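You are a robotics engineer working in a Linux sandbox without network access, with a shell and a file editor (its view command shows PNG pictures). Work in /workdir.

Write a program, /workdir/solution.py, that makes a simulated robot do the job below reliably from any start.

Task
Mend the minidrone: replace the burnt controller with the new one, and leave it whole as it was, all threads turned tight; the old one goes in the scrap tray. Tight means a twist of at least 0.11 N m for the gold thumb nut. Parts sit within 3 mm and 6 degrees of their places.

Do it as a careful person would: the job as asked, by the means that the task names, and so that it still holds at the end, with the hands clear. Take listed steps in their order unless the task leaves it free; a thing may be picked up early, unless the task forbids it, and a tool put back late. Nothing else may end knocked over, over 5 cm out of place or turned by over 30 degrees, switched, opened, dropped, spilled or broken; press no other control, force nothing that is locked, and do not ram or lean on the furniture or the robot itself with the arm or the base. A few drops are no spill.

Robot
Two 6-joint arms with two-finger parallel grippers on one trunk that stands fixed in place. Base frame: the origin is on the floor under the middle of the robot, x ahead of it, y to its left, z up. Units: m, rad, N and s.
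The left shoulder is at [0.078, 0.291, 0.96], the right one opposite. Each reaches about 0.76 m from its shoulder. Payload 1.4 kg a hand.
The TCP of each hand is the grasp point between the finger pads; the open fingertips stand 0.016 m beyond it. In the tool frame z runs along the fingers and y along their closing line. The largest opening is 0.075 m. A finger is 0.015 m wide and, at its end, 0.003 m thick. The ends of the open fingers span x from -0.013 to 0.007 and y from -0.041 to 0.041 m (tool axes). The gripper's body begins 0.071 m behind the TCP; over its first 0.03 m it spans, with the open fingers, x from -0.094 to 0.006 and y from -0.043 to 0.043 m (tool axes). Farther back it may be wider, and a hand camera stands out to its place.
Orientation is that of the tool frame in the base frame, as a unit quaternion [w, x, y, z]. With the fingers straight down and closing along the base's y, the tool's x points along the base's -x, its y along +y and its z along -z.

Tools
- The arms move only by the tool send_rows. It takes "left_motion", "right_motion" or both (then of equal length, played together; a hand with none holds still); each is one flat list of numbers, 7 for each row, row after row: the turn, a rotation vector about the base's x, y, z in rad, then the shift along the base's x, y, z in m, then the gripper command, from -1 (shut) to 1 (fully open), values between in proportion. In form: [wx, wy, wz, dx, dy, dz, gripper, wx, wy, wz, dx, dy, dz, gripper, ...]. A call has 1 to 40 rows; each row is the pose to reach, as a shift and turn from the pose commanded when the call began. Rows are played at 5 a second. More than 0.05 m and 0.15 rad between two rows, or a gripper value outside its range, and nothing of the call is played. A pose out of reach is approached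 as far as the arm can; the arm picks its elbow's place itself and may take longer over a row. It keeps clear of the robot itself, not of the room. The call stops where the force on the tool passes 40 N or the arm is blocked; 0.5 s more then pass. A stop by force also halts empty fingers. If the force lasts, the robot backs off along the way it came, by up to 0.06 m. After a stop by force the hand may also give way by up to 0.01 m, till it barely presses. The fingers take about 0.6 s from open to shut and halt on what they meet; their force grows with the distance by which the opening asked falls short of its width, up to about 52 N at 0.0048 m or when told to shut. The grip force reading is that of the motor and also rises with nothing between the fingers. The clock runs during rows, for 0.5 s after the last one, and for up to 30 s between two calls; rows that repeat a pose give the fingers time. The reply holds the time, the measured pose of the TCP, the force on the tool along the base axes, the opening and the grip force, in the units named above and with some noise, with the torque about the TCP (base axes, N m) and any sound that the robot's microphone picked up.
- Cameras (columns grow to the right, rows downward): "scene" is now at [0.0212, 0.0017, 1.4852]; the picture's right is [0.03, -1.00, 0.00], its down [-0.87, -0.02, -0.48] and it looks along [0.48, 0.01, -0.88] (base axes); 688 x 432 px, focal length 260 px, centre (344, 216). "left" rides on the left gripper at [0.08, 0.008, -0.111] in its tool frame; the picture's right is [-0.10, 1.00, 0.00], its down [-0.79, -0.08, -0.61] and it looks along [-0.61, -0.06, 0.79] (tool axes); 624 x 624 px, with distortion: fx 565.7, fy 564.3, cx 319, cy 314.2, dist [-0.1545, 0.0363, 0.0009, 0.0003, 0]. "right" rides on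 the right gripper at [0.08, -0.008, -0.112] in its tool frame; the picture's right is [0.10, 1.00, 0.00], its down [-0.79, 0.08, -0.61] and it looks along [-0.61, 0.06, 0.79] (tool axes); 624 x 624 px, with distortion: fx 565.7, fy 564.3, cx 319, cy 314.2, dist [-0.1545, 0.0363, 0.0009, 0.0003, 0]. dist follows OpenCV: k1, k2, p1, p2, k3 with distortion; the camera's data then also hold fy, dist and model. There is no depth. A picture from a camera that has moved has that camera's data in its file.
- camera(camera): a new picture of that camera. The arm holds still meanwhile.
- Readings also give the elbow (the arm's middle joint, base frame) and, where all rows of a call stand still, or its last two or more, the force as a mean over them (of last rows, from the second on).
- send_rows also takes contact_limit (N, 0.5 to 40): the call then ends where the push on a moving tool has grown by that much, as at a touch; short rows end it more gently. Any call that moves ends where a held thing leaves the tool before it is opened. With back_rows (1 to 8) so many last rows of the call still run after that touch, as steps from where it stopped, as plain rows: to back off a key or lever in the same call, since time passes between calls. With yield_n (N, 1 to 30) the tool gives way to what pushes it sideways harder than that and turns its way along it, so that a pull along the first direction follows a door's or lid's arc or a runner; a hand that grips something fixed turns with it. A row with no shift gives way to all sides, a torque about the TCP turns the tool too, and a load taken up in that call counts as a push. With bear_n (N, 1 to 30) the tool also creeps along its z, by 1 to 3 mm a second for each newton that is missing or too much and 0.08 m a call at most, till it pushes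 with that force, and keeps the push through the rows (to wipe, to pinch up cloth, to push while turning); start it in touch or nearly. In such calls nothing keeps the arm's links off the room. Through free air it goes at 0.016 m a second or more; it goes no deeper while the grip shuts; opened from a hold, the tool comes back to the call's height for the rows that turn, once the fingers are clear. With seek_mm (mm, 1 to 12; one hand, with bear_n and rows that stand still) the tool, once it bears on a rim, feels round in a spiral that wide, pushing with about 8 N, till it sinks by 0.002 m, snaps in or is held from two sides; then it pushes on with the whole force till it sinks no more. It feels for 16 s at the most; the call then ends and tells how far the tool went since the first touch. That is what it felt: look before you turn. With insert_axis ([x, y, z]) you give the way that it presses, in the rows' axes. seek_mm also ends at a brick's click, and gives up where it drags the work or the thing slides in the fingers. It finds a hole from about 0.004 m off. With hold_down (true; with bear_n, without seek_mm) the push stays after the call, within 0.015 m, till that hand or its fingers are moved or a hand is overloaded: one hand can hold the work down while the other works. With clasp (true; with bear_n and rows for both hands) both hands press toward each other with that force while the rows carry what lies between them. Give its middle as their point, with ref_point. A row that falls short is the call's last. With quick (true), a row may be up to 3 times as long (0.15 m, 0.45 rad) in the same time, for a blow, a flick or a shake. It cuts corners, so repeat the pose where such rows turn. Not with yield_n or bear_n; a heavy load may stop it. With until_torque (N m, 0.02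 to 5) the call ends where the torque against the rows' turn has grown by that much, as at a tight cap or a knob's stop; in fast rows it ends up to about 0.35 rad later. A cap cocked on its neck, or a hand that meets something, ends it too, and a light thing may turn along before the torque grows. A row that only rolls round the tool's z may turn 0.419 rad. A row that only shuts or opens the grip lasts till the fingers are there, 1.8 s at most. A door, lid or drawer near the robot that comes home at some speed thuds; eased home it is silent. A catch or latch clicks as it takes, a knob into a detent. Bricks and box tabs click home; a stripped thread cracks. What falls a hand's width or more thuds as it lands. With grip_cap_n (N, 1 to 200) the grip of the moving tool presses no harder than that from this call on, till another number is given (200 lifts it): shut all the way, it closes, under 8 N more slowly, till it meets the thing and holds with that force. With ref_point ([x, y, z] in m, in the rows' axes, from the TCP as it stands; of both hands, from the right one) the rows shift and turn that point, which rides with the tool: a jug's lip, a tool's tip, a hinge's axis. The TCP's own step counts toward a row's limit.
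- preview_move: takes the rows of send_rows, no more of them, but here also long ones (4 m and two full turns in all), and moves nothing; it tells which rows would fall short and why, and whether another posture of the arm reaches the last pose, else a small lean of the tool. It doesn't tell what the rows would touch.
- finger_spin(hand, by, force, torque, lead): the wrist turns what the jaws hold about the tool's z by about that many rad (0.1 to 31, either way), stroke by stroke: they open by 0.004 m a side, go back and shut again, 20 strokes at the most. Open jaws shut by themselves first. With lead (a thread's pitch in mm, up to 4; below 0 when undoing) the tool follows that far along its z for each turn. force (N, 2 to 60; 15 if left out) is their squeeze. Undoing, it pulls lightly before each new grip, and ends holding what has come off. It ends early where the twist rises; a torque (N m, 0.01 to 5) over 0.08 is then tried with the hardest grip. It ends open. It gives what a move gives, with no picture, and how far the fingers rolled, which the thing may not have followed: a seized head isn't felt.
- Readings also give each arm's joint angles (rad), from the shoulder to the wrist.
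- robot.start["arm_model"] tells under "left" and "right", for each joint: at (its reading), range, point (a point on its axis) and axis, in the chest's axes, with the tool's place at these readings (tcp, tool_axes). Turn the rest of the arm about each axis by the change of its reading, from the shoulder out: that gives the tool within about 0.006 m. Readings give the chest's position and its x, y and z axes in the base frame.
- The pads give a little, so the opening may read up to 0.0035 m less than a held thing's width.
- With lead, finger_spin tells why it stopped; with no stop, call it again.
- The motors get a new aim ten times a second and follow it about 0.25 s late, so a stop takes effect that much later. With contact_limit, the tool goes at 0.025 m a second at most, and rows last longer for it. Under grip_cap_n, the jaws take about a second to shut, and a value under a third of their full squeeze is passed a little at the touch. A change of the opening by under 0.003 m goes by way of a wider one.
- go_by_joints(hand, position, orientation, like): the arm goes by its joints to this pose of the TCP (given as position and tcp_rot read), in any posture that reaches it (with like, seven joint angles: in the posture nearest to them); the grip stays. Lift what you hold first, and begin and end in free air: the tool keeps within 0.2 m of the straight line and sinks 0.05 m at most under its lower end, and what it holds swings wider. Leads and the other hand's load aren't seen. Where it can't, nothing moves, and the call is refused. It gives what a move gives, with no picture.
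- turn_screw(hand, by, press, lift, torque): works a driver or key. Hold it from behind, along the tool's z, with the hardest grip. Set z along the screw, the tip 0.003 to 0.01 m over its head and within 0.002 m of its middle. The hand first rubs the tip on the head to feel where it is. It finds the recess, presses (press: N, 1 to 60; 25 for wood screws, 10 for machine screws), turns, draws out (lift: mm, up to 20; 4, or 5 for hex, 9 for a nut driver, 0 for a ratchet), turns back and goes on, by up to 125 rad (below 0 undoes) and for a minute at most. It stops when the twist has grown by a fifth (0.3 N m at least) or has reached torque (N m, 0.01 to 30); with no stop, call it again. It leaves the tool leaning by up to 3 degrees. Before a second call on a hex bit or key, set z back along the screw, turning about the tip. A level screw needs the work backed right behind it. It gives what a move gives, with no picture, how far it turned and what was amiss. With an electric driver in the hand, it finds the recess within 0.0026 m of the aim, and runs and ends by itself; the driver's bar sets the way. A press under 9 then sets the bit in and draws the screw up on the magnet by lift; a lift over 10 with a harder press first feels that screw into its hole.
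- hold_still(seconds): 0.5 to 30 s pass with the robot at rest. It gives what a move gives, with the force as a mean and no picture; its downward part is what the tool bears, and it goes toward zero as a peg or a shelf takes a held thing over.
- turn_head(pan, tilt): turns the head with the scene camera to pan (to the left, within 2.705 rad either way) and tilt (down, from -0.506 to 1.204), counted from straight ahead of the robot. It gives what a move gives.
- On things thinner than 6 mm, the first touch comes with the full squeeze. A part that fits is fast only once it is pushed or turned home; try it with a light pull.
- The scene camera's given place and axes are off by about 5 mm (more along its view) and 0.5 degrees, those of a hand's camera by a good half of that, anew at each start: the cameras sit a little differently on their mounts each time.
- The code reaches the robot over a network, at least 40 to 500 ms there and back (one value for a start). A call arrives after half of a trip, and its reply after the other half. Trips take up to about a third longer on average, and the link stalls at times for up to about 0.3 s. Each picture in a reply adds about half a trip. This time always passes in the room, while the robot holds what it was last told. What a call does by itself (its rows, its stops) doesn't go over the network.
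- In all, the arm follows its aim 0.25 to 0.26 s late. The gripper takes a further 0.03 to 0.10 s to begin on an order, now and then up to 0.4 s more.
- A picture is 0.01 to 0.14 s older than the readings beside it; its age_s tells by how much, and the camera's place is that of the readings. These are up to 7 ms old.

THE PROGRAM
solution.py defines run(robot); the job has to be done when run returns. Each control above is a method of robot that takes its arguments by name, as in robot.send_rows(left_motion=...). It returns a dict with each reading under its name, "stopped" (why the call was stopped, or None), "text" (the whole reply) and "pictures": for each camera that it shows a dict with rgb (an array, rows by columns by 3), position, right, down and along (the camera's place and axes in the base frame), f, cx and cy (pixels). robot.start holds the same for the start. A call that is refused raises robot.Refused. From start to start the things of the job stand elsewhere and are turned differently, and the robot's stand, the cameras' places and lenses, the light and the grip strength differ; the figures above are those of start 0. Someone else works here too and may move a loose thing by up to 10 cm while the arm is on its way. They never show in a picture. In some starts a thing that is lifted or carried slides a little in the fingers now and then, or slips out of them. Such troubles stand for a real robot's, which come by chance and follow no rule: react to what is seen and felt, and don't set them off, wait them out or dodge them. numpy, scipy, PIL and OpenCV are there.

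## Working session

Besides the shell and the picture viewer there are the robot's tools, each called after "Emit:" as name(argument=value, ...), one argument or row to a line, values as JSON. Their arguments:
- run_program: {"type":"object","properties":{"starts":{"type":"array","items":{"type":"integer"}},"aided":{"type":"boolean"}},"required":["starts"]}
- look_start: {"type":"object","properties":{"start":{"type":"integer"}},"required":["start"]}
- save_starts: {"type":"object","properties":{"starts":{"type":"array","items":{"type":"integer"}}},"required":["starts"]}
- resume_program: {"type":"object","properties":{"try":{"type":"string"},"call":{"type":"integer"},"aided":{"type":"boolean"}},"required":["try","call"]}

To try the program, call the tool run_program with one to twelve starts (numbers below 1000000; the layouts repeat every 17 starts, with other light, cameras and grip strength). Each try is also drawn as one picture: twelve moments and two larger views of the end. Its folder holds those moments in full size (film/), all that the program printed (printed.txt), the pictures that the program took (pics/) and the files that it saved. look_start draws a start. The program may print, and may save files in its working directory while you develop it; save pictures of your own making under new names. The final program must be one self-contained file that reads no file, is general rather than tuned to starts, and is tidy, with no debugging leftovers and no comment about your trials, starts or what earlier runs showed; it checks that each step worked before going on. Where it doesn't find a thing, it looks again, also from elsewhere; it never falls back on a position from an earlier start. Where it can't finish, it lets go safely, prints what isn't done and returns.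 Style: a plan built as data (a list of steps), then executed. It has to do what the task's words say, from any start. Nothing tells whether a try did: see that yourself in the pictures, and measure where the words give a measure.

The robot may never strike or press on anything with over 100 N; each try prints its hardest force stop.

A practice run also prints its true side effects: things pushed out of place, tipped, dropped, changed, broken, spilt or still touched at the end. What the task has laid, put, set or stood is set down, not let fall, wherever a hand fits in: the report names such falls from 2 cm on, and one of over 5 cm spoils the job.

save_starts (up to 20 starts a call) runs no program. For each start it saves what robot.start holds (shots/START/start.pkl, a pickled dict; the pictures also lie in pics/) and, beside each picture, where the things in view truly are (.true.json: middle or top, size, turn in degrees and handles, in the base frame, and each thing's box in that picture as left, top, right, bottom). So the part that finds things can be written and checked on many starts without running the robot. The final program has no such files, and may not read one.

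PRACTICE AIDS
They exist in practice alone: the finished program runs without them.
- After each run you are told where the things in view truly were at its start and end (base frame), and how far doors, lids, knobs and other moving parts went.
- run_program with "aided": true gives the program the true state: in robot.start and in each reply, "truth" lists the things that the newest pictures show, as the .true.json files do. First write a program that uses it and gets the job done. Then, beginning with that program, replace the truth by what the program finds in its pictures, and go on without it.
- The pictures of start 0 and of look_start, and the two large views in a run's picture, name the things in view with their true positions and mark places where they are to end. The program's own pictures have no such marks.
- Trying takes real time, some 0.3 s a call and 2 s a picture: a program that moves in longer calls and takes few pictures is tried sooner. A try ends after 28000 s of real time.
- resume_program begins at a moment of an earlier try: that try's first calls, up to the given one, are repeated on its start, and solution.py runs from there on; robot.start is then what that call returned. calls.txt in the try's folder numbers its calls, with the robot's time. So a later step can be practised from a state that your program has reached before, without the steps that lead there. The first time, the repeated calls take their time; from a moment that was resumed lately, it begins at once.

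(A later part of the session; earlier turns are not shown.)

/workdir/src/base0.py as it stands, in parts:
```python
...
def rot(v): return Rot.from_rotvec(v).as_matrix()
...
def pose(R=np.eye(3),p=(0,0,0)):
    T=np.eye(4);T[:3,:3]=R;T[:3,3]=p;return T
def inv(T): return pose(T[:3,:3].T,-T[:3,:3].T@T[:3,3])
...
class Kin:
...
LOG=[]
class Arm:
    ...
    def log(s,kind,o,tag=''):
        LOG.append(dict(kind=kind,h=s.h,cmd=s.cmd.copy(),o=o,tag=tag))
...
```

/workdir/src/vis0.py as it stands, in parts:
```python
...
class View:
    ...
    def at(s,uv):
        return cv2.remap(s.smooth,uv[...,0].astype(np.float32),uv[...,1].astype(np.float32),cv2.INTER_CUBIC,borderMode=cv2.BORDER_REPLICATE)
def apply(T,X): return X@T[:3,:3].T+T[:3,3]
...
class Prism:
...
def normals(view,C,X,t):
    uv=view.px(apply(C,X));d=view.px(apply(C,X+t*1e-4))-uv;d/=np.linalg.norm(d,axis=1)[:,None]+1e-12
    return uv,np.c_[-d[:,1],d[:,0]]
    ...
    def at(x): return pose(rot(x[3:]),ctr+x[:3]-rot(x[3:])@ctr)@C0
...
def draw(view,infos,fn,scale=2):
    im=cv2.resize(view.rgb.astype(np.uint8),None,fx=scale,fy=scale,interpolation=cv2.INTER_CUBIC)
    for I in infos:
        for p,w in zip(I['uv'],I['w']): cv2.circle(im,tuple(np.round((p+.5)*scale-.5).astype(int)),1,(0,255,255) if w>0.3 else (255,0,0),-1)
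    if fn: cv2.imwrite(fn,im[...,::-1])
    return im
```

```bash
cd /workdir; cat src/vis0.py; cat tmp/t1.py; cat tmp/an2.py
```

```text
from scipy import ndimage
CH=dict(pink=(.5,-1,.5),wood=(.6,.4,-1),gold=(.5,.5,-1),green=(-.5,1,-.5),purple=(.2,-1,.8),light=(.4,.4,.2),red=(1,-.5,-.5),ring=(1,-.2,-.8),warm=(.7,.5,-.6))
class View:
    def __init__(s,pic):
        s.rgb=np.asarray(pic['rgb'],np.float32);s.h,s.w=s.rgb.shape[:2]
        s.f=np.array([pic['f'],pic.get('fy',pic['f'])]);s.c=np.array([pic['cx'],pic['cy']]);s.dist=np.array(pic.get('dist',np.zeros(5)),float)
        s.T=pose(Rot.from_matrix(np.array([pic['right'],pic['down'],pic['along']]).T).as_matrix(),pic['position'])
        s.smooth=cv2.GaussianBlur(s.rgb,(0,0),0.7)
    def px(s,X):
        z=np.maximum(X[...,2],1e-3);x=X[...,0]/z;y=X[...,1]/z;r=np.minimum(x*x+y*y,1.2);k1,k2,p1,p2,k3=s.dist
        g=1+r*(k1+r*(k2+r*k3))
        return np.stack([x*g+2*p1*x*y+p2*(r+2*x*x),y*g+p1*(r+2*y*y)+2*p2*x*y],-1)*s.f+s.c
    def ray(s,uv):
        K=np.array([[s.f[0],0,s.c[0]],[0,s.f[1],s.c[1]],[0,0,1]])
        n=cv2.undistortPoints(np.array(uv,float).reshape(-1,1,2),K,s.dist)[:,0]
        return np.c_[n,np.ones(len(n))]
    def at(s,uv):
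        return cv2.remap(s.smooth,uv[...,0].astype(np.float32),uv[...,1].astype(np.float32),cv2.INTER_CUBIC,borderMode=cv2.BORDER_REPLICATE)
def apply(T,X): return X@T[:3,:3].T+T[:3,3]
def circle(r,c=(0,0),n=24):
    a=np.arange(n)*2*np.pi/n;return np.c_[np.cos(a),np.sin(a)]*r+c
def rect(a,b,r=0.,c=(0,0)):
    P=[]
    for i,(sx,sy) in enumerate([(1,1),(-1,1),(-1,-1),(1,-1)]):
        for t in (np.linspace(0,1,4) if r else [0]):
            an=(i+t)*np.pi/2;P.append([sx*(a-r)+r*np.cos(an),sy*(b-r)+r*np.sin(an)])
    return np.array(P)+c
class Prism:
    def __init__(s,name,poly,z0,z1,ch=None,sign=1,mode='sil',step=0.0015,solid=True):
        s.name=name;s.poly=np.array(poly,float);s.z0=z0;s.z1=z1;s.ch=ch;s.sign=sign;s.mode=mode;s.solid=solid
        e=np.roll(s.poly,-1,0)-s.poly;L=np.linalg.norm(e,axis=1);s.t=e/L[:,None];s.n=np.c_[s.t[:,1],-s.t[:,0]];s.d=(s.n*s.poly).sum(1)
        k=np.maximum(1,np.round(L/step).astype(int));s.side=np.repeat(np.arange(len(L)),k)
        s.pts=s.poly[s.side]+e[s.side]*np.concatenate([(np.arange(m)+.5)/m for m in k])[:,None];s.step=step
        s.planes=np.r_[np.c_[s.n,np.zeros(len(L)),-s.d],[[0,0,1,-z1],[0,0,-1,z0]]]
    def edges(s,eye):
        front=s.n@eye[:2]>s.d;f=front[s.side]
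        z=np.where(f,s.z0,s.z1) if s.mode=='sil' else np.full(len(f),s.z1)
        X=np.c_[s.pts,z];t=np.c_[s.t[s.side],0*z]
        if s.mode=='far': X,t=X[~f],t[~f]
        if s.mode in('sil','far') and s.z1-s.z0>2*s.step:
            zs=np.arange(s.z0+s.step,s.z1-s.step/2,s.step)
            for i in np.nonzero(front!=np.roll(front,1))[0]:
                X=np.r_[X,np.c_[np.tile(s.poly[i],(len(zs),1)),zs]];t=np.r_[t,np.tile([0,0,-1. if front[i] else 1.],(len(zs),1))]
        return X,t
def hidden(eye,X,planes,grow=0.):
    a=planes[:,:3]@eye+planes[:,3]-grow;b=(X-eye)@planes[:,:3].T
    with np.errstate(divide='ignore',invalid='ignore'): t=-a/b
    lo=np.where(b<0,t,0).max(1);hi=np.where(b>0,t,1).min(1)
    return (lo<hi)&(lo<0.995)
def samples(view,C,model,extra=()):
    """C: model->camera"""
    eye=inv(C)[:3,3];X=[];t=[];g=[]
    for i,p in enumerate(model):
        if p.ch:
            a,b=p.edges(eye);X.append(a);t.append(b);g.append(np.full(len(a),i))
    X=np.concatenate(X);t=np.concatenate(t);g=np.concatenate(g)
    Xc=apply(C,X);uv=view.px(Xc);ok=(Xc[:,2]>0.02)&(uv>4).all(1)&(uv<[view.w-5,view.h-5]).all(1)
    X,t,g=X[ok],t[ok],g[ok];ok=np.ones(len(X),bool)
    for i,p in enumerate(model):
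        if p.solid: ok&=~(hidden(eye,X,p.planes)&(g!=i))
    for pl in extra: ok&=~hidden(np.zeros(3),apply(C,X),pl)
    return X[ok],t[ok],g[ok]
def normals(view,C,X,t):
    uv=view.px(apply(C,X));d=view.px(apply(C,X+t*1e-4))-uv;d/=np.linalg.norm(d,axis=1)[:,None]+1e-12
    return uv,np.c_[-d[:,1],d[:,0]]
def search(view,uv,n,W,reach):
    s=np.arange(-reach-1,reach+1.01,0.5)
    v=np.einsum('nsc,nc->ns',view.at(uv[:,None]+s[None,:,None]*n[:,None]),W)
    gr=v[:,:-2]-v[:,2:];s=s[1:-1]
    k=np.clip((gr*np.exp(-.5*(s/reach)**2)).argmax(1),1,len(s)-2);i=np.arange(len(k))
    for _ in range(2): k=np.clip(k+(gr[i,k+1]>gr[i,k])-(gr[i,k-1]>gr[i,k]),1,len(s)-2)
    a,b,c=gr[i,k-1],gr[i,k],gr[i,k+1];good=(b>=a)&(b>=c)
    return s[k]+0.25*(a-c)/np.minimum(a-2*b+c,-1e-6)*good,b*good
def weights(model,g): return np.array([np.array(CH[p.ch])*p.sign if p.ch else np.zeros(3) for p in model])[g]
def fit(view,C,model,sig=(0.01,0.1),reaches=(12,8,5,3,2,2),extra=()):
    C0=C.copy();x=np.zeros(6)
    ctr=apply(C0,np.array([0,0,model[0].z1]))
    def at(x): return pose(rot(x[3:]),ctr+x[:3]-rot(x[3:])@ctr)@C0
    P=np.diag(1/np.repeat(sig,3)**2)
    for reach in reaches:
        C=at(x);X,t,g=samples(view,C,model,extra);uv,n=normals(view,C,X,t)
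        off,st=search(view,uv,n,weights(model,g),reach)
        tgt=uv+off[:,None]*n;w0=np.clip((st-2)/8,0,1)
        for _ in range(3):
            r=lambda x:((view.px(apply(at(x),X))-tgt)*n).sum(1)
            r0=r(x);J=np.stack([(r(x+1e-5*e)-r0)/1e-5 for e in np.eye(6)],1)
            w=w0/(1+(r0/(reach/4))**2)**2
            x=x-np.linalg.solve(J.T@(J*w[:,None])+P,J.T@(w*r0)+P@x)
    return at(x),dict(X=X,g=g,tgt=tgt,n=n,w=w,w0=w0,r=r0,uv=uv,cov=np.linalg.inv(J.T@(J*w[:,None])+P))
def coarse(view,C,model,span=80,turns=(0,),scales=(1,),extra=()):
    X,t,g=samples(view,C,model,extra);uv,n=normals(view,C,X,t);W=weights(model,g)
    im=cv2.GaussianBlur(cv2.resize(view.rgb,None,fx=.25,fy=.25,interpolation=cv2.INTER_AREA),(0,0),0.8)
    G=np.concatenate([np.gradient(im,axis=1),np.gradient(im,axis=0)],2);m=span//4+40
    G=np.pad(G,((m,m),(m,m),(0,0)));k=span//4;best=(-1e9,)
    mid=uv.mean(0);coef=-np.c_[W*n[:,:1],W*n[:,1:]].astype(np.float32)
    for a in turns:
        for sc in scales:
            R2=rot([0,0,a])[:2,:2];p=np.round(((uv-mid)@R2.T*sc+mid-1.5)/4).astype(int)+m
            S=np.zeros((2*k+1,2*k+1),np.float32)
            for (u,v),c in zip(p,coef): S+=np.clip(G[v-k:v+k+1,u-k:u+k+1]@c,-3,8)
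            j,i=np.unravel_index(S.argmax(),S.shape)
            if S.max()>best[0]: best=(S.max(),a,sc,np.array([i-k,j-k])*4.)
    _,a,sc,d=best
    r0,r1=view.ray([mid,mid+d]);r0/=np.linalg.norm(r0);r1/=np.linalg.norm(r1)
    depth=np.linalg.norm(apply(C,X).mean(0))
    return pose(rot(np.cross(r0,r1))@rot(r0*a))@pose(p=r0*depth*(1/sc-1))@C
def draw(view,infos,fn,scale=2):
    im=cv2.resize(view.rgb.astype(np.uint8),None,fx=scale,fy=scale,interpolation=cv2.INTER_CUBIC)
    for I in infos:
        for p,w in zip(I['uv'],I['w']): cv2.circle(im,tuple(np.round((p+.5)*scale-.5).astype(int)),1,(0,255,255) if w>0.3 else (255,0,0),-1)
    if fn: cv2.imwrite(fn,im[...,::-1])
    return im
import sys; exec(open('src/base0.py').read()); exec(open('src/vis0.py').read())
def drone(m):
    M=[Prism('wood',rect(m[0],m[0]),0.780,m[1],'wood',mode='sil',step=0.003)]
    for sx in (-1,1):
        for sy in (-1,1):
            c=(sx*0.058,sy*0.058)
            M+=[Prism('ring',circle(m[2],c),m[3],m[4],'pink'),Prism('motor',circle(0.0095,c),0.79,m[3]-0.001)]
    M+=[Prism('canopy',rect(0.018,0.054),0.80,0.834)]+[Prism('nut',circle(m[5],(0,y)),0.853,0.853,'gold',mode='top') for y in(-0.042,0.042)]
    return M
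m=np.array([0.083,0.789,0.0103,0.818,0.820,0.0098])
if __name__=='__main__':
    st,LOG=pickle.load(open('runs/004_start2/log.pkl','rb'))
    D=pose(p=[0.434,-0.04,0]);M=drone(m);E=np.eye(4);first=True
    for e in LOG:
        if e['kind']!='pic': continue
        v=View(e['o']['pictures']['right']);C=inv(v.T@E)@D;t0=time.time()
        if first: C=coarse(v,C,M,turns=(-.08,-.04,0,.04,.08),scales=(.93,1,1.07))
        C,I=fit(v,C,M);E=inv(v.T)@D@inv(C)
        tcp=inv(C)[:3,3]
        W=D@inv(C)@inv(v.T);p=apply(v.T,np.array([0,-0.005,0.137]))
        print(e['tag'],np.degrees(rotvec(W[:3,:3])).round(2),((apply(W,p)-p)*1000).round(2),int(I['w'].sum()),len(I['w']),round(time.time()-t0,2))
        if first: draw(v,[I],'tmp/a.png')
        first=False
import sys; exec(open('src/base0.py').read()); exec(open('src/vis0.py').read())
sys.argv=sys.argv+[0]
src=open('tmp/t1.py').read(); exec(src[src.index('def drone'):src.index('if __name__')])
def fuse(k,o,h):
    qr=np.array(o[h+'_joint angles'])[IDX];F,J=k.fk(qr,True)
    e=np.r_[np.array(o[h+'_position'])-F[:3,3],rotvec(q2R(o[h+'_tcp_rot'])@F[:3,:3].T)]
    W=1/np.array([.07e-3]*3+[.6e-3]*3)
    return qr+np.linalg.lstsq(np.r_[J*W[:,None],np.eye(6)/.5e-3],np.r_[e*W,np.zeros(6)],rcond=None)[0]
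st,LOG=pickle.load(open(sys.argv[1]+'/log.pkl','rb'))
c=[t for t in st['truth'] if t['name']=='minidrone frame'][0]['centre']
k=Kin(st,'right');q0=None;D=pose(p=[c[0]-.0005,c[1],0]);M=drone(m);dl=np.zeros(6);first=True
p0=st['pictures']['right'];TC=inv(k.T0)@View(p0).T
for e in LOG:
    if e['h']!='right': continue
    o=e['o']
    if e['kind']=='pic':
        v=View(o['pictures']['right']);qq=k.ik(v.T@inv(TC),q);C=inv(k.fk(qq+dl)@TC)@D
        if first or e['tag']=='pose': C=coarse(v,C,M,turns=(-.08,-.04,0,.04,.08),scales=(.93,1,1.07))
        C,I=fit(v,C,M);first=False
        dl=k.ik(D@inv(C)@inv(TC),qq)-qq
        print(' '*60,'delta',np.round(dl*1000,1),int(I['w'].sum()))
        continue
    q=fuse(k,o,'right');qc=k.ik(e['cmd'],q)
    if q0 is None: q0=qc
    print('%-5s'%(e['tag']),np.round((q-q0)*1000,1),'lag',np.round((qc-q)*1000).astype(int))
```

```bash
cd /workdir; cat tmp/fing2.py; tail -60 solution.py; cat tmp/mont.py
```

```text
import sys; exec(open('src/base0.py').read()); exec(open('src/vis0.py').read())
from scipy.optimize import least_squares
from scipy.sparse import lil_matrix
V0=np.array([[-0.047,0,-0.035],[-0.020,0,0.003],[-0.008,0,0.016],[0.002,0,0.016],[0.003,0.003,0.016],[0.0055,0.0075,-0.003],[0.007,0.011,-0.014],[0.010,0.030,-0.045]])
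SEG=[(0,1,20),(1,2,8),(2,3,5),(4,5,10),(5,6,6),(6,7,14)]
def outline(V,gap):
    X=[];t=[]
    for sy in (1,-1):
        P=(V+[0,gap/2,0])*[1,sy,1]
        for a,b,n in SEG:
            f=(np.arange(n)+.5)/n;X.append(P[a]+f[:,None]*(P[b]-P[a]));t.append(np.tile((P[b]-P[a])/np.linalg.norm(P[b]-P[a])*sy,(n,1)))
    return np.concatenate(X),np.concatenate(t)
def srch(v,uv,n,reach):
    s=np.arange(-reach-1,reach+1.01,0.5);c=v.at(uv[:,None]+s[None,:,None]*n[:,None])
    gr=np.linalg.norm(c[:,:-2]-c[:,2:],axis=2);s=s[1:-1]
    k=np.clip((gr*np.exp(-.5*(s/reach)**2)).argmax(1),1,len(s)-2);i=np.arange(len(k))
    for _ in range(2): k=np.clip(k+(gr[i,k+1]>gr[i,k])-(gr[i,k-1]>gr[i,k]),1,len(s)-2)
    a,b,c=gr[i,k-1],gr[i,k],gr[i,k+1];good=(b>=a)&(b>=c)
    return s[k]+0.25*(a-c)/np.minimum(a-2*b+c,-1e-6)*good,b*good
D=[]
for s in range(17):
    st=pickle.load(open(f'shots/{s}/start.pkl','rb'))
    for h in('left','right'):
        v=View(st['pictures'][h]);D.append((s,h,v,inv(Kin(st,h).T0)@v.T))
def C(i,x): return inv(D[i][3]@pose(rot(x[3:]),x[:3]))
X6=np.zeros((len(D),6));V=V0.copy()
free=np.array([[1,0,0],[1,0,1],[1,0,0],[1,0,0],[0,1,0],[0,1,1],[0,1,1],[0,1,0]],bool)
sg=np.repeat([.003,.005],3)
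for reach in (22,16,12,8,6,4,3,2,2):
    X,t=outline(V,0.075);T=[]
    for i,d in enumerate(D):
        uv,n=normals(d[2],C(i,X6[i]),X,t);off,stg=srch(d[2],uv,n,reach);ok=(uv>5).all(1)&(uv<618).all(1)
        T.append((uv+off[:,None]*n,n,np.clip((stg-3)/10,0,1)*ok))
    def res(z):
        W=V0.copy();W[free]+=z[:free.sum()];x=z[free.sum():].reshape(-1,6);X,_=outline(W,0.075);r=[]
        for i,d in enumerate(D):
            e=((d[2].px(apply(C(i,x[i]),X))-T[i][0])*T[i][1]).sum(1);e=np.sign(e)*np.sqrt(np.log1p((e/(reach/4))**2))*(reach/4)/max(.5,reach/8)
            r+=[e*T[i][2],x[i]/sg]
        return np.concatenate(r+[z[:free.sum()]/0.005])
    nf=free.sum();m=len(X)+6;S=lil_matrix((m*len(D)+nf,nf+6*len(D)));S[:,:nf]=1
    for i in range(len(D)): S[m*i:m*i+m,nf+6*i:nf+6*i+6]=1
    z=least_squares(res,np.r_[(V-V0)[free],X6.ravel()],jac_sparsity=S,x_scale=1e-3,max_nfev=12).x
    V=V0.copy();V[free]+=z[:nf];X6=z[nf:].reshape(-1,6)
print(V.round(5).tolist());print((X6*1000).mean(0),(X6*1000).std(0))
ims=[]
for i in (0,3,9,17,25,26):
    X,t=outline(V,0.075);v=D[i][2];uv,n=normals(v,C(i,X6[i]),X,t);e=((uv-T[i][0])*n).sum(1)
    ims.append(draw(v,[dict(uv=uv,w=(abs(e)<.6)*1.)],None,1)[200:560])
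cv2.imwrite('tmp/a.png',np.vstack([np.hstack(ims[:3]),np.hstack(ims[3:])])[...,::-1])
R=[]
for i,d in enumerate(D):
    uv,n=normals(d[2],C(i,X6[i]),X,t);e=((uv-T[i][0])*n).sum(1);e[T[i][2]<.9]=np.nan;R.append(e)
print(np.nanmedian(R,0).round(1))
    def __init__(s,st,h):
        m=st['arm_model'][h]
        s.A=np.array(m['axis'])[IDX];s.A/=np.linalg.norm(s.A,axis=1)[:,None];s.P=np.array(m['point'])[IDX]+st['chest position'];s.q0=np.array(m['at'])[IDX]
        s.T0=pose(Rot.from_matrix(np.array(m['tool_axes']).T).as_matrix(),np.array(m['tcp'])+st['chest position'])
        s.range=np.array(m['range'])[IDX]
    def fk(s,q,jac=False):
        T=np.eye(4);pts=[];ax=[]
        for a,p,d in zip(s.A,s.P,q-s.q0):
            pts.append(T[:3,:3]@p+T[:3,3]);ax.append(T[:3,:3]@a)
            R=cv2.Rodrigues(a*d)[0];T=T@pose(R,p-R@p)
        T=T@s.T0
        if not jac: return T
        ax=np.array(ax)
        return T,np.r_[np.cross(ax,T[:3,3]-np.array(pts)).T,ax.T]
    def ik(s,T,q):
        q=np.array(q,float)
        for _ in range(60):
            F,J=s.fk(q,True)
            e=np.r_[T[:3,3]-F[:3,3],rotvec(T[:3,:3]@F[:3,:3].T)]
            if np.abs(e).max()<1e-6: return q
            d=np.linalg.solve(J.T@J+1e-6*np.eye(6),J.T@e)
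            q+=d*min(1,0.4/np.abs(d).max())
        return None
LOG=[]
class Arm:
    def __init__(s,robot,h):
        s.r=robot;s.h=h;s.k=Kin(robot.start,h);s.g=1
        s.take(robot.start);s.cmd=s.read.copy()
    def take(s,o):
        s.o=o;s.read=pose(q2R(o[s.h+'_tcp_rot']),o[s.h+'_position'])
        s.q=s.k.ik(s.read,np.array(o[s.h+'_joint angles'])[IDX])
    def log(s,kind,o,tag=''):
        LOG.append(dict(kind=kind,h=s.h,cmd=s.cmd.copy(),o=o,tag=tag))
    def move(s,T,g=None,hold=1,step=0.03,tag='',**kw):
        g=s.g if g is None else g
        d=T[:3,3]-s.cmd[:3,3]; w=rotvec(T[:3,:3]@s.cmd[:3,:3].T)
        n=int(max(np.linalg.norm(d)/step,np.linalg.norm(w)/0.12))+1
        rows=[]
        for i in list(range(1,n+1))+[n]*hold: rows+=list(w*i/n)+list(d*i/n)+[g]
        o=s.r.send_rows(**{s.h+'_motion':[float(x) for x in rows]},**kw)
        s.cmd=T.copy();s.g=g;s.take(o);s.log('move',o,tag)
        return o
    def joints(s,T,tag=''):
        q=Rot.from_matrix(T[:3,:3]).as_quat()
        o=s.r.go_by_joints(hand=s.h,position=[float(x) for x in T[:3,3]],orientation=[float(x) for x in (q[3],*q[:3])])
        s.cmd=T.copy();s.take(o);s.log('joints',o,tag);return o
    def pic(s,tag=''):
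        o=s.r.camera(camera=s.h);s.log('pic',o,tag);return o['pictures'][s.h]
def run(robot):
    T={t['name']:t for t in robot.start['truth'] if 'centre' in t}
    c=np.array(T['minidrone frame']['centre'])
    L=Arm(robot,'left');R=Arm(robot,'right')
    for A,B,sg in ((R,L,1),(L,R,-1)):
        if np.hypot(c[0]-0.06,c[1]+0.3*sg)>0.5: continue
        B.move(pose(down(),[0.28,0.38*sg,0.98]),g=1)
        az=np.arctan2(c[1]+0.3*sg,c[0]-0.06);e=np.array([np.cos(az),np.sin(az),0])
        for yaw,tilt,back,z,g in [(az,-.2,0.06,0.96,1),(az,-.35,0.06,0.92,1),(az,-.35,0.10,0.90,0),(az,-.35,0.06,0.89,-0.6),(az+0.7,-.35,0.04,0.89,1),(az-0.7,-.35,0.04,0.89,0),(az,-.35,0.13,0.88,1)]:
            p=np.r_[c[:2],z]-e*back
            A.move(pose(down(yaw,tilt),p),g=g,hold=3,tag='pose');A.pic('pose')
    pickle.dump((robot.start,LOG),open('log.pkl','wb'))
import sys,glob
from PIL import Image, ImageDraw
def mont(files,out,cols=3,scale=1.0,crop=None):
    ims=[Image.open(f).convert('RGB') for f in files]
    if crop: ims=[i.crop(crop) for i in ims]
    ims=[i.resize((int(i.width*scale),int(i.height*scale)),Image.LANCZOS) for i in ims]
    w=max(i.width for i in ims);h=max(i.height for i in ims)
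    W=Image.new('RGB',(w*min(cols,len(ims)),h*((len(ims)+cols-1)//cols)))
    d=ImageDraw.Draw(W)
    for k,i in enumerate(ims):
        W.paste(i,((k%cols)*w,(k//cols)*h)); d.text(((k%cols)*w+3,(k//cols)*h+3),'/'.join(files[k].split('/')[-3::2]),fill=(255,255,0))
    W.save(out)
if __name__=='__main__':
    import argparse
    a=argparse.ArgumentParser();a.add_argument('files',nargs='+');a.add_argument('-o',default='/workdir/tmp/m.png');a.add_argument('-c',type=int,default=3);a.add_argument('-s',type=float,default=1);a.add_argument('--crop',type=int,nargs=4)
    x=a.parse_args(); mont(x.files,x.o,x.c,x.s,x.crop)
```

```bash
cd /workdir; ls runs/008_start1/pics; python3 tmp/mont.py runs/008_start1/pics/*right.png -o tmp/m.png -c 4 -s 0.75; ls runs/003_start1/pics
```

```text
000_left.json
000_left.png
000_right.json
000_right.png
000_scene.json
000_scene.png
004_right.json
004_right.png
006_right.json
006_right.png
008_right.json
008_right.png
011_right.json
011_right.png
013_right.json
013_right.png
016_right.json
016_right.png
018_right.json
018_right.png
022_left.json
022_left.png
025_left.json
025_left.png
027_left.json
027_left.png
029_left.json
029_left.png
032_left.json
032_left.png
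034_left.json
034_left.png
037_left.json
037_left.png
000_left.json
000_left.png
000_right.json
000_right.png
000_scene.json
000_scene.png
004_right.json
004_right.png
006_right.json
006_right.png
008_right.json
008_right.png
011_right.json
011_right.png
014_right.json
014_right.png
016_right.json
016_right.png
019_right.json
019_right.png
021_right.json
021_right.png
023_right.json
023_right.png
026_right.json
026_right.png
028_right.json
028_right.png
031_right.json
031_right.png
033_right.json
033_right.png
036_right.json
036_right.png
```

View /workdir/tmp/m.png

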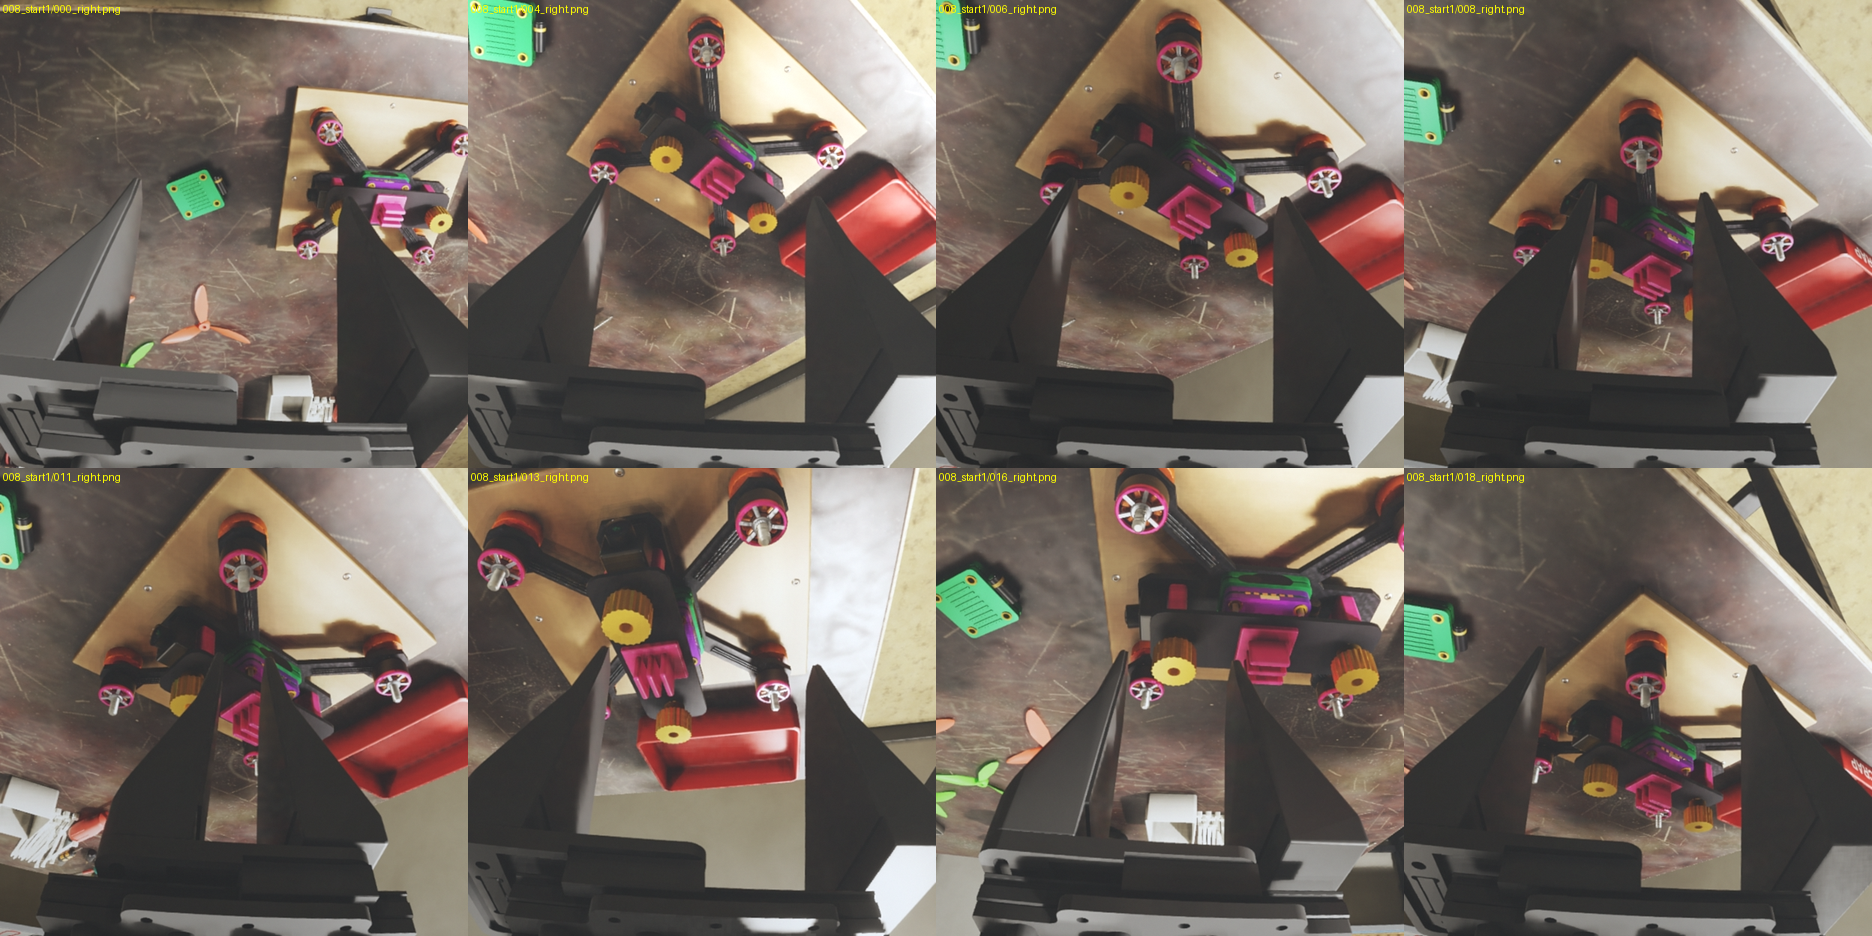

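```bash
cd /workdir; python3 - <<'E'
from PIL import Image
a=Image.open('runs/008_start1/pics/016_right.png').crop((220,110,624,340)).resize((1616,920),Image.BICUBIC)
a.save('tmp/a.png')
E
python3 tmp/mont.py runs/003_start1/pics/0{04,06,08,11,14,16,19,21,23,26,28,31,33,36}_right.png -o tmp/m.png -c 5 -s 0.6 --crop 0 0 624 450
```

```text
(no output)
```

View /workdir/tmp/a.png

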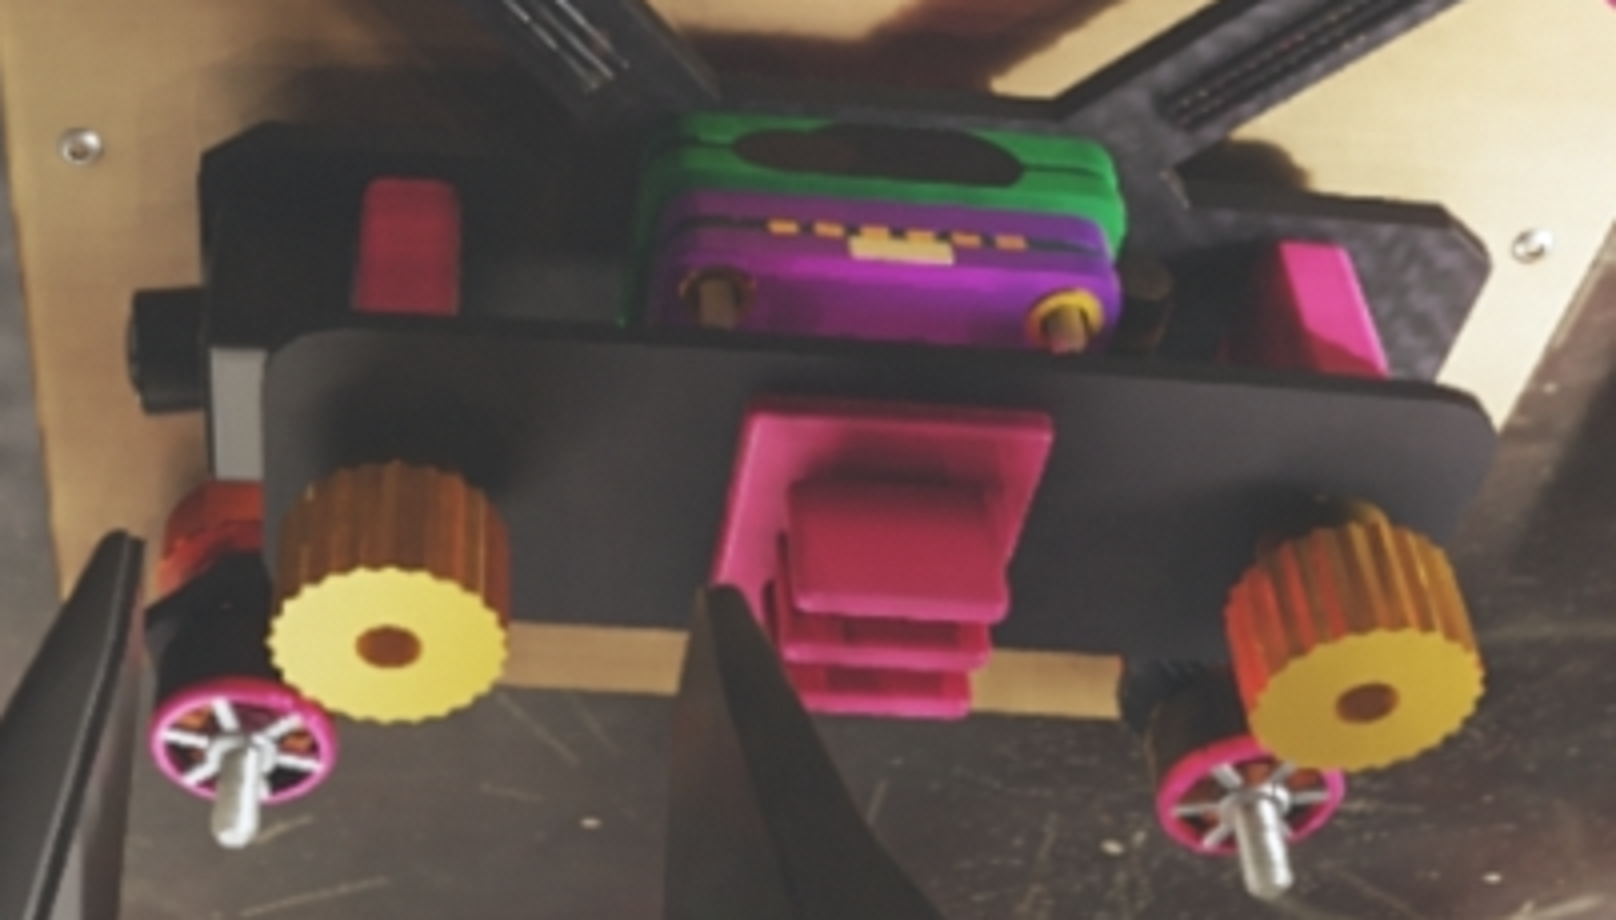

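View /workdir/tmp/m.png

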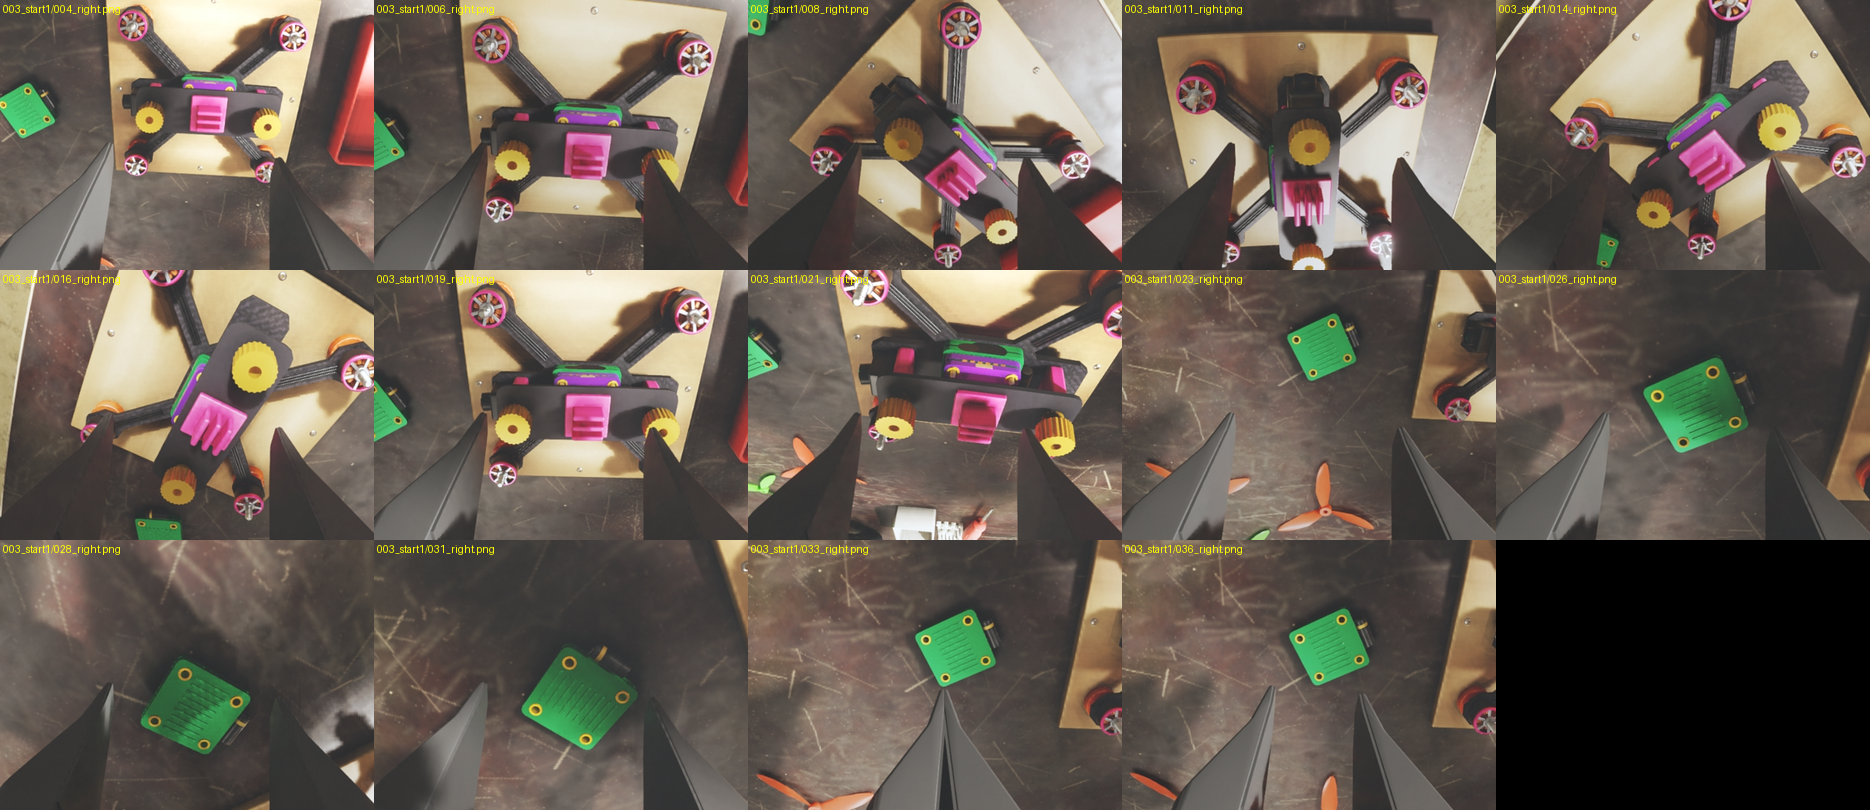

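```bash
cd /workdir; cat > tmp/data8.py <<'E'
import sys,glob; exec(open('src/base0.py').read()); exec(open('src/vis0.py').read())
def load8():
    out=[]
    for s in range(17):
        fs=glob.glob(f'runs/008_start{s}/log.pkl')
        if fs: st,LOG=pickle.load(open(fs[0],'rb'))
        else: st,LOG=pickle.load(open(f'shots/{s}/start.pkl','rb')),[]
        for h in('left','right'):
            k=Kin(st,h);p=st['pictures'][h];TC=inv(k.T0)@View(p).T
            P=[dict(pic=p,gap=st[h+'_finger_gap'],o=st)];last=None
            for e in LOG:
                if e['h']!=h: continue
                if e['kind']=='pic': P.append(dict(pic=e['o']['pictures'][h],gap=last[h+'_finger_gap'],o=last))
                else: last=e['o']
            c=[t for t in st['truth'] if t['name']=='minidrone frame'][0]['centre'] if 'truth' in st else None
            out.append(dict(s=s,h=h,k=k,TC=TC,P=P,c=c))
    return out
E
cat > tmp/fing3.py <<'E'
exec(open('tmp/data8.py').read())
from scipy.optimize import least_squares
V0=np.array([[-0.04386,0,-0.035],[-0.0205,0,0.00215],[-0.00807,0,0.016],[-0.00171,0,0.016],[0.003,0.00253,0.016],[0.0055,0.00403,-0.00384],[0.007,0.00506,-0.01655],[0.01,0.01353,-0.045]])
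SEG=[(0,1,16),(1,2,8),(2,3,4),(4,5,10),(5,6,6),(6,7,12)]
def outline(V,gap):
    X=[];t=[]
    for sy in (1,-1):
        P=(V+[0,gap/2,0])*[1,sy,1]
        for a,b,n in SEG:
            f=(np.arange(n)+.5)/n;X.append(P[a]+f[:,None]*(P[b]-P[a]));t.append(np.tile((P[b]-P[a])/np.linalg.norm(P[b]-P[a])*sy,(n,1)))
    return np.concatenate(X),np.concatenate(t)
def srch(v,uv,n,reach):
    s=np.arange(-reach-1,reach+1.01,0.5);c=v.at(uv[:,None]+s[None,:,None]*n[:,None])
    gr=np.linalg.norm(c[:,:-2]-c[:,2:],axis=2);s=s[1:-1]
    k=np.clip((gr*np.exp(-.5*(s/reach)**2)).argmax(1),1,len(s)-2);i=np.arange(len(k))
    for _ in range(2): k=np.clip(k+(gr[i,k+1]>gr[i,k])-(gr[i,k-1]>gr[i,k]),1,len(s)-2)
    a,b,c=gr[i,k-1],gr[i,k],gr[i,k+1];good=(b>=a)&(b>=c)
    return s[k]+0.25*(a-c)/np.minimum(a-2*b+c,-1e-6)*good,b*good
if __name__=='__main__':
    D=load8()
    for d in D[2:6]: print(d['h'],d['TC'][:3,3],[p['gap'] for p in d['P']])
    d=D[3]
    ims=[]
    for j in (0,3,4):
        v=View(d['P'][j]['pic']);X,t=outline(V0,d['P'][j]['gap']);uv,n=normals(v,inv(d['TC']),X,t)
        v.rgb=np.clip(255*(v.rgb/160)**0.9,0,255)
        ims.append(draw(v,[dict(uv=uv,w=np.ones(len(uv)))],None,2)[400:1100])
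    cv2.imwrite('tmp/a.png',np.vstack(ims[:2])[...,::-1])
E
python3 tmp/fing3.py
```

```text
left [ 0.0785  0.008  -0.1114] [0.0748, 0.0748, 0.0748, 0.0378, 0.0145, 0.0746, 0.0381, 0.0751]
right [ 0.08   -0.008  -0.1107] [0.0751, 0.0751, 0.0751, 0.0377, 0.0152, 0.0749, 0.0381, 0.0747]
left [ 0.0818  0.008  -0.1117] [0.0747]
right [ 0.0805 -0.0075 -0.1109] [0.075, 0.075, 0.075, 0.038, 0.0151, 0.0746, 0.0378, 0.0747]
```

View /workdir/tmp/a.png

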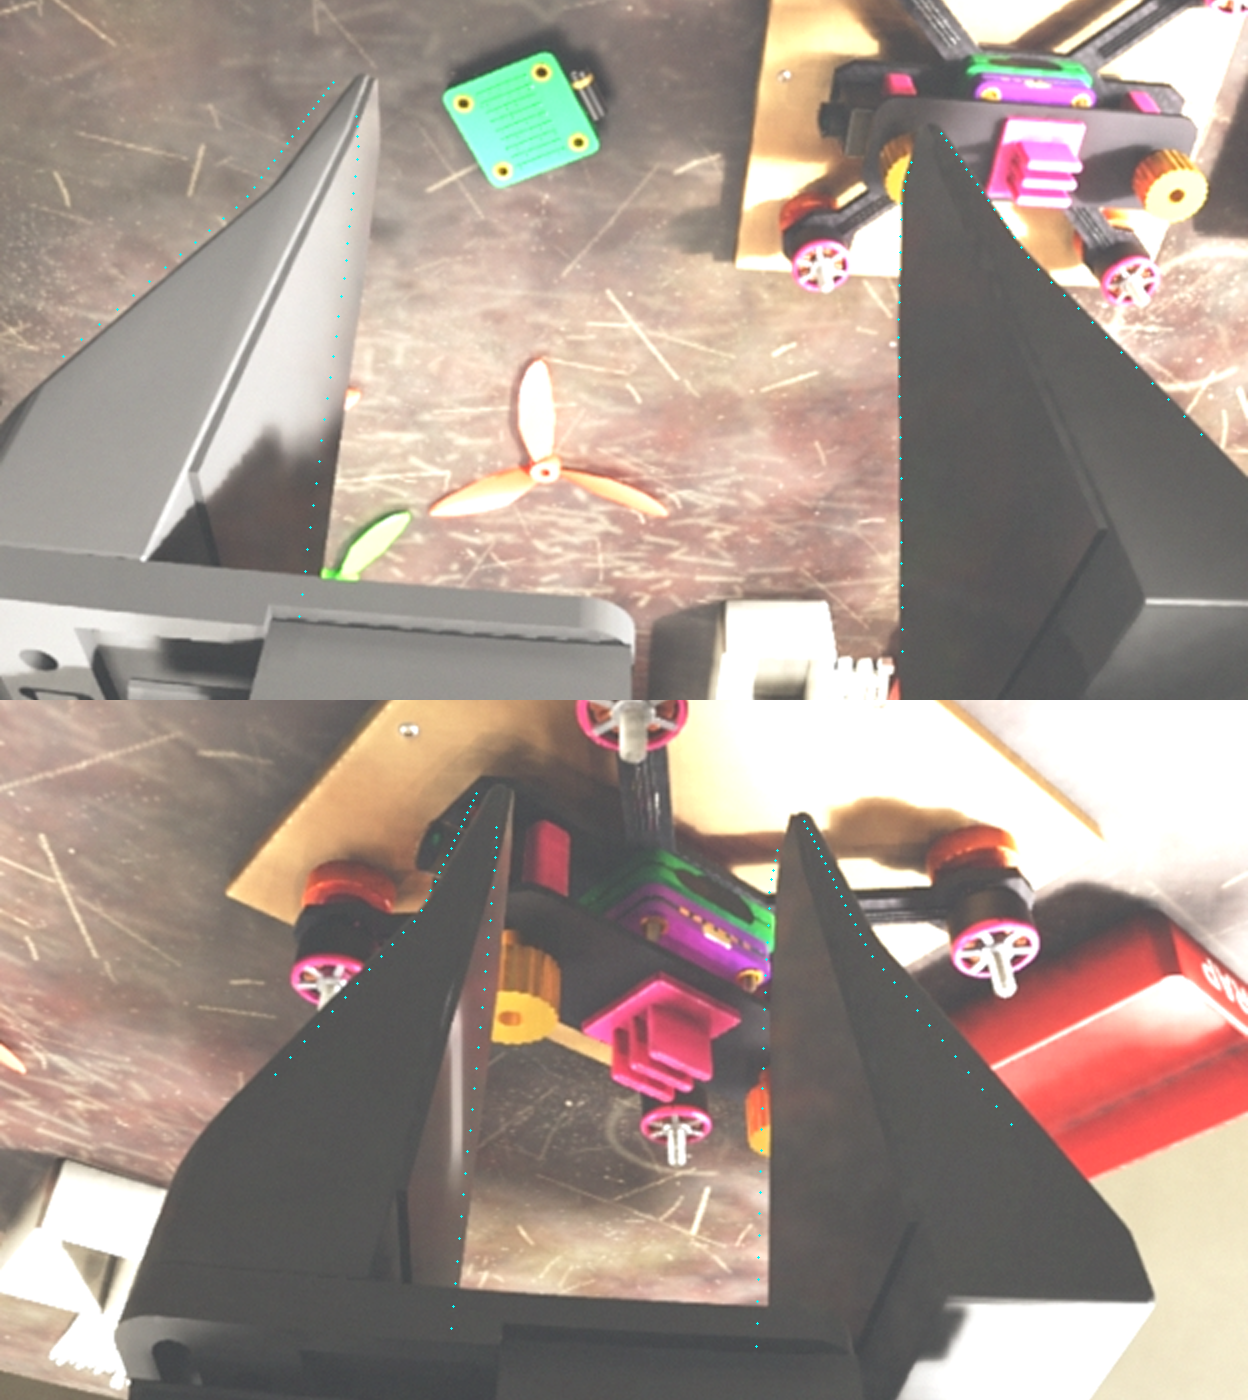

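```bash
cd /workdir; cat > tmp/fing4.py <<'E'
import sys; src=open('tmp/fing3.py').read(); exec(src[:src.index("if __name__")])
D=load8()
for d in D:
    for p in d['P']:
        p['v']=View(p['pic']);p['gap']=min([0.075,0.0375,0.015],key=lambda g:abs(g-p['gap']))
V0=np.array([[-0.046,0,-0.028],[-0.0235,0,0.004],[-0.010,0,0.016],[-0.004,0,0.016],[-0.002,0.003,0.016],[0.000,0.006,0.000],[0.001,0.009,-0.012],[0.003,0.024,-0.040]])
def C(d,x): return inv(d['TC']@pose(rot(x[3:]),x[:3]))
X6=np.zeros((len(D),6));V=V0.copy();nv=V.size
sg=np.array([.0017,.0017,.0025,.003,.003,.003])
sv=np.full(V.shape,0.01);sv[:4,1]=0.0015;sv[[0,7],2]=1e-4;sv[2:5,2]=0.0003
for reach in (24,20,16,12,8,6,4,3,2,2,2):
    for d,x in zip(D,X6):
        for p in d['P']:
            X,t=outline(V,p['gap']);uv,n=normals(p['v'],C(d,x),X,t);off,stg=srch(p['v'],uv,n,reach);ok=(uv>5).all(1)&(uv<618).all(1)
            if p['gap']<0.02: ok&=np.tile(np.arange(len(X)//2)>=28,2)
            p['T']=(uv+off[:,None]*n,n,np.clip((stg-3)/10,0,1)*ok)
    for it in range(3):
        N=nv+X6.size;H=np.zeros((N,N));b=np.zeros(N)
        O={g:[outline(V,g)[0]]+[outline(V+1e-5*e.reshape(V.shape),g)[0] for e in np.eye(nv)] for g in (0.075,0.0375,0.015)}
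        for i,(d,x) in enumerate(zip(D,X6)):
            idx=np.r_[np.arange(nv),nv+6*i+np.arange(6)];C0=C(d,x);Cs=[C(d,x+1e-5*e) for e in np.eye(6)]
            for p in d['P']:
                tg,n,w=p['T'];Xs=O[p['gap']]
                r=((p['v'].px(np.array([apply(C0,X) for X in Xs]+[apply(c,Xs[0]) for c in Cs]))-tg)*n).sum(-1)
                J=((r[1:]-r[0])/1e-5).T;w=w/(1+(r[0]/(reach/4))**2)**2/max(1,reach/4)**2;p['r']=r[0]
                H[np.ix_(idx,idx)]+=J.T@(J*w[:,None]);b[idx]+=J.T@(w*r[0])
        P=1/np.r_[sv.ravel(),np.tile(sg,len(D))]**2
        dz=-np.linalg.solve(H+np.diag(P),b+P*np.r_[(V-V0).ravel(),X6.ravel()])
        V=V+dz[:nv].reshape(V.shape);X6=X6+dz[nv:].reshape(-1,6)
print(V.round(5).tolist());print((X6*1000).mean(0),(X6*1000).std(0))
for g in (0.075,0.0375,0.015):
    R=[np.where(p['T'][2]>.9,p['r'],np.nan) for d in D for p in d['P'] if p['gap']==g]
    print(g,np.nanmedian(R,0)[::2].round(1))
pickle.dump((V,{(d['s'],d['h']):x for d,x in zip(D,X6)}),open('tmp/fing.pkl','wb'))
ims=[]
for i,j in ((3,0),(3,3),(3,4),(0,1),(24,3),(21,6)):
    d=D[i];p=d['P'][min(j,len(d['P'])-1)];X,t=outline(V,p['gap']);uv,n=normals(p['v'],C(d,X6[i]),X,t)
    ims.append(draw(p['v'],[dict(uv=uv,w=(abs(p['r'])<.6)*1.)],None,1)[200:560])
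cv2.imwrite('tmp/a.png',np.vstack([np.hstack(ims[:3]),np.hstack(ims[3:])])[...,::-1])
E
time python3 tmp/fing4.py 2>&1 | grep -v Warn
```

```text
  print(g,np.nanmedian(R,0)[::2].round(1))
[[-0.04795, 0.00239, -0.028], [-0.01951, 0.00052, 0.00393], [-0.00822, 0.00046, 0.01609], [-0.00836, 0.00014, 0.01599], [-0.00927, 0.01059, 0.01599], [0.00471, 0.00565, 0.00382], [0.00531, 0.00769, -0.01039], [0.00557, 0.01978, -0.04]]
[-0.196   0.0231 -0.1678 -0.0333 -0.3974  0.2107] [1.406  1.4011 3.4341 0.9458 1.1999 2.187 ]
0.075 [ 0.   0.  -0.  -0.   0.  -0.  -0.  -0.  -0.1  0.   0.  -0.   0.   0.7  1.6  nan  nan -1.8 -1.1 -0.1 -0.2 -0.2  0.  -0.  -0.  -0.   0.   0.   0.   0.  -0.   0.  -0.  -0.   0.  -0.  -0.   0.  -0.
  0.  -0.2 -0.1 -0.7  0.6  0.  -0.3 -1.6  0.1  0.1  0.   0.1  0.  -0.   0.  -0.1 -0.2]
0.0375 [-0.1 -0.1 -0.1 -0.1 -0.1 -0.  -0.  -0.   0.   0.   0.   0.1 -0.4 -0.2  0.5 -0.2 -0.  -0.3 -1.   0.3  0.2  0.1  0.3  0.4  0.5  0.4  0.5  0.4  0.  -0.1 -0.  -0.  -0.  -0.1  0.   0.   0.  -0.   0.
  0.   0.3  0.5  0.3  0.1  0.  -0.3 -0.3  0.2  0.5  0.7  0.5  0.3  0.5  0.5  0.5  0.6]
0.015 [ nan  nan  nan  nan  nan  nan  nan  nan  nan  nan  nan  nan  nan  nan -0.3 -0.5 -0.5  0.3  1.2 -0.5 -0.6 -0.3 -0.2 -0.4 -0.2 -0.1 -0.2 -0.2  nan  nan  nan  nan  nan  nan  nan  nan  nan  nan  nan
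  nan  nan  nan  0.9 -0.6 -0.3  0.   0.2 -0.9 -0.6 -0.3 -0.3 -0.5 -0.3 -0.2 -0.3 -0.1]
real	0m8.168s
user	0m6.402s
sys	0m1.944s
```

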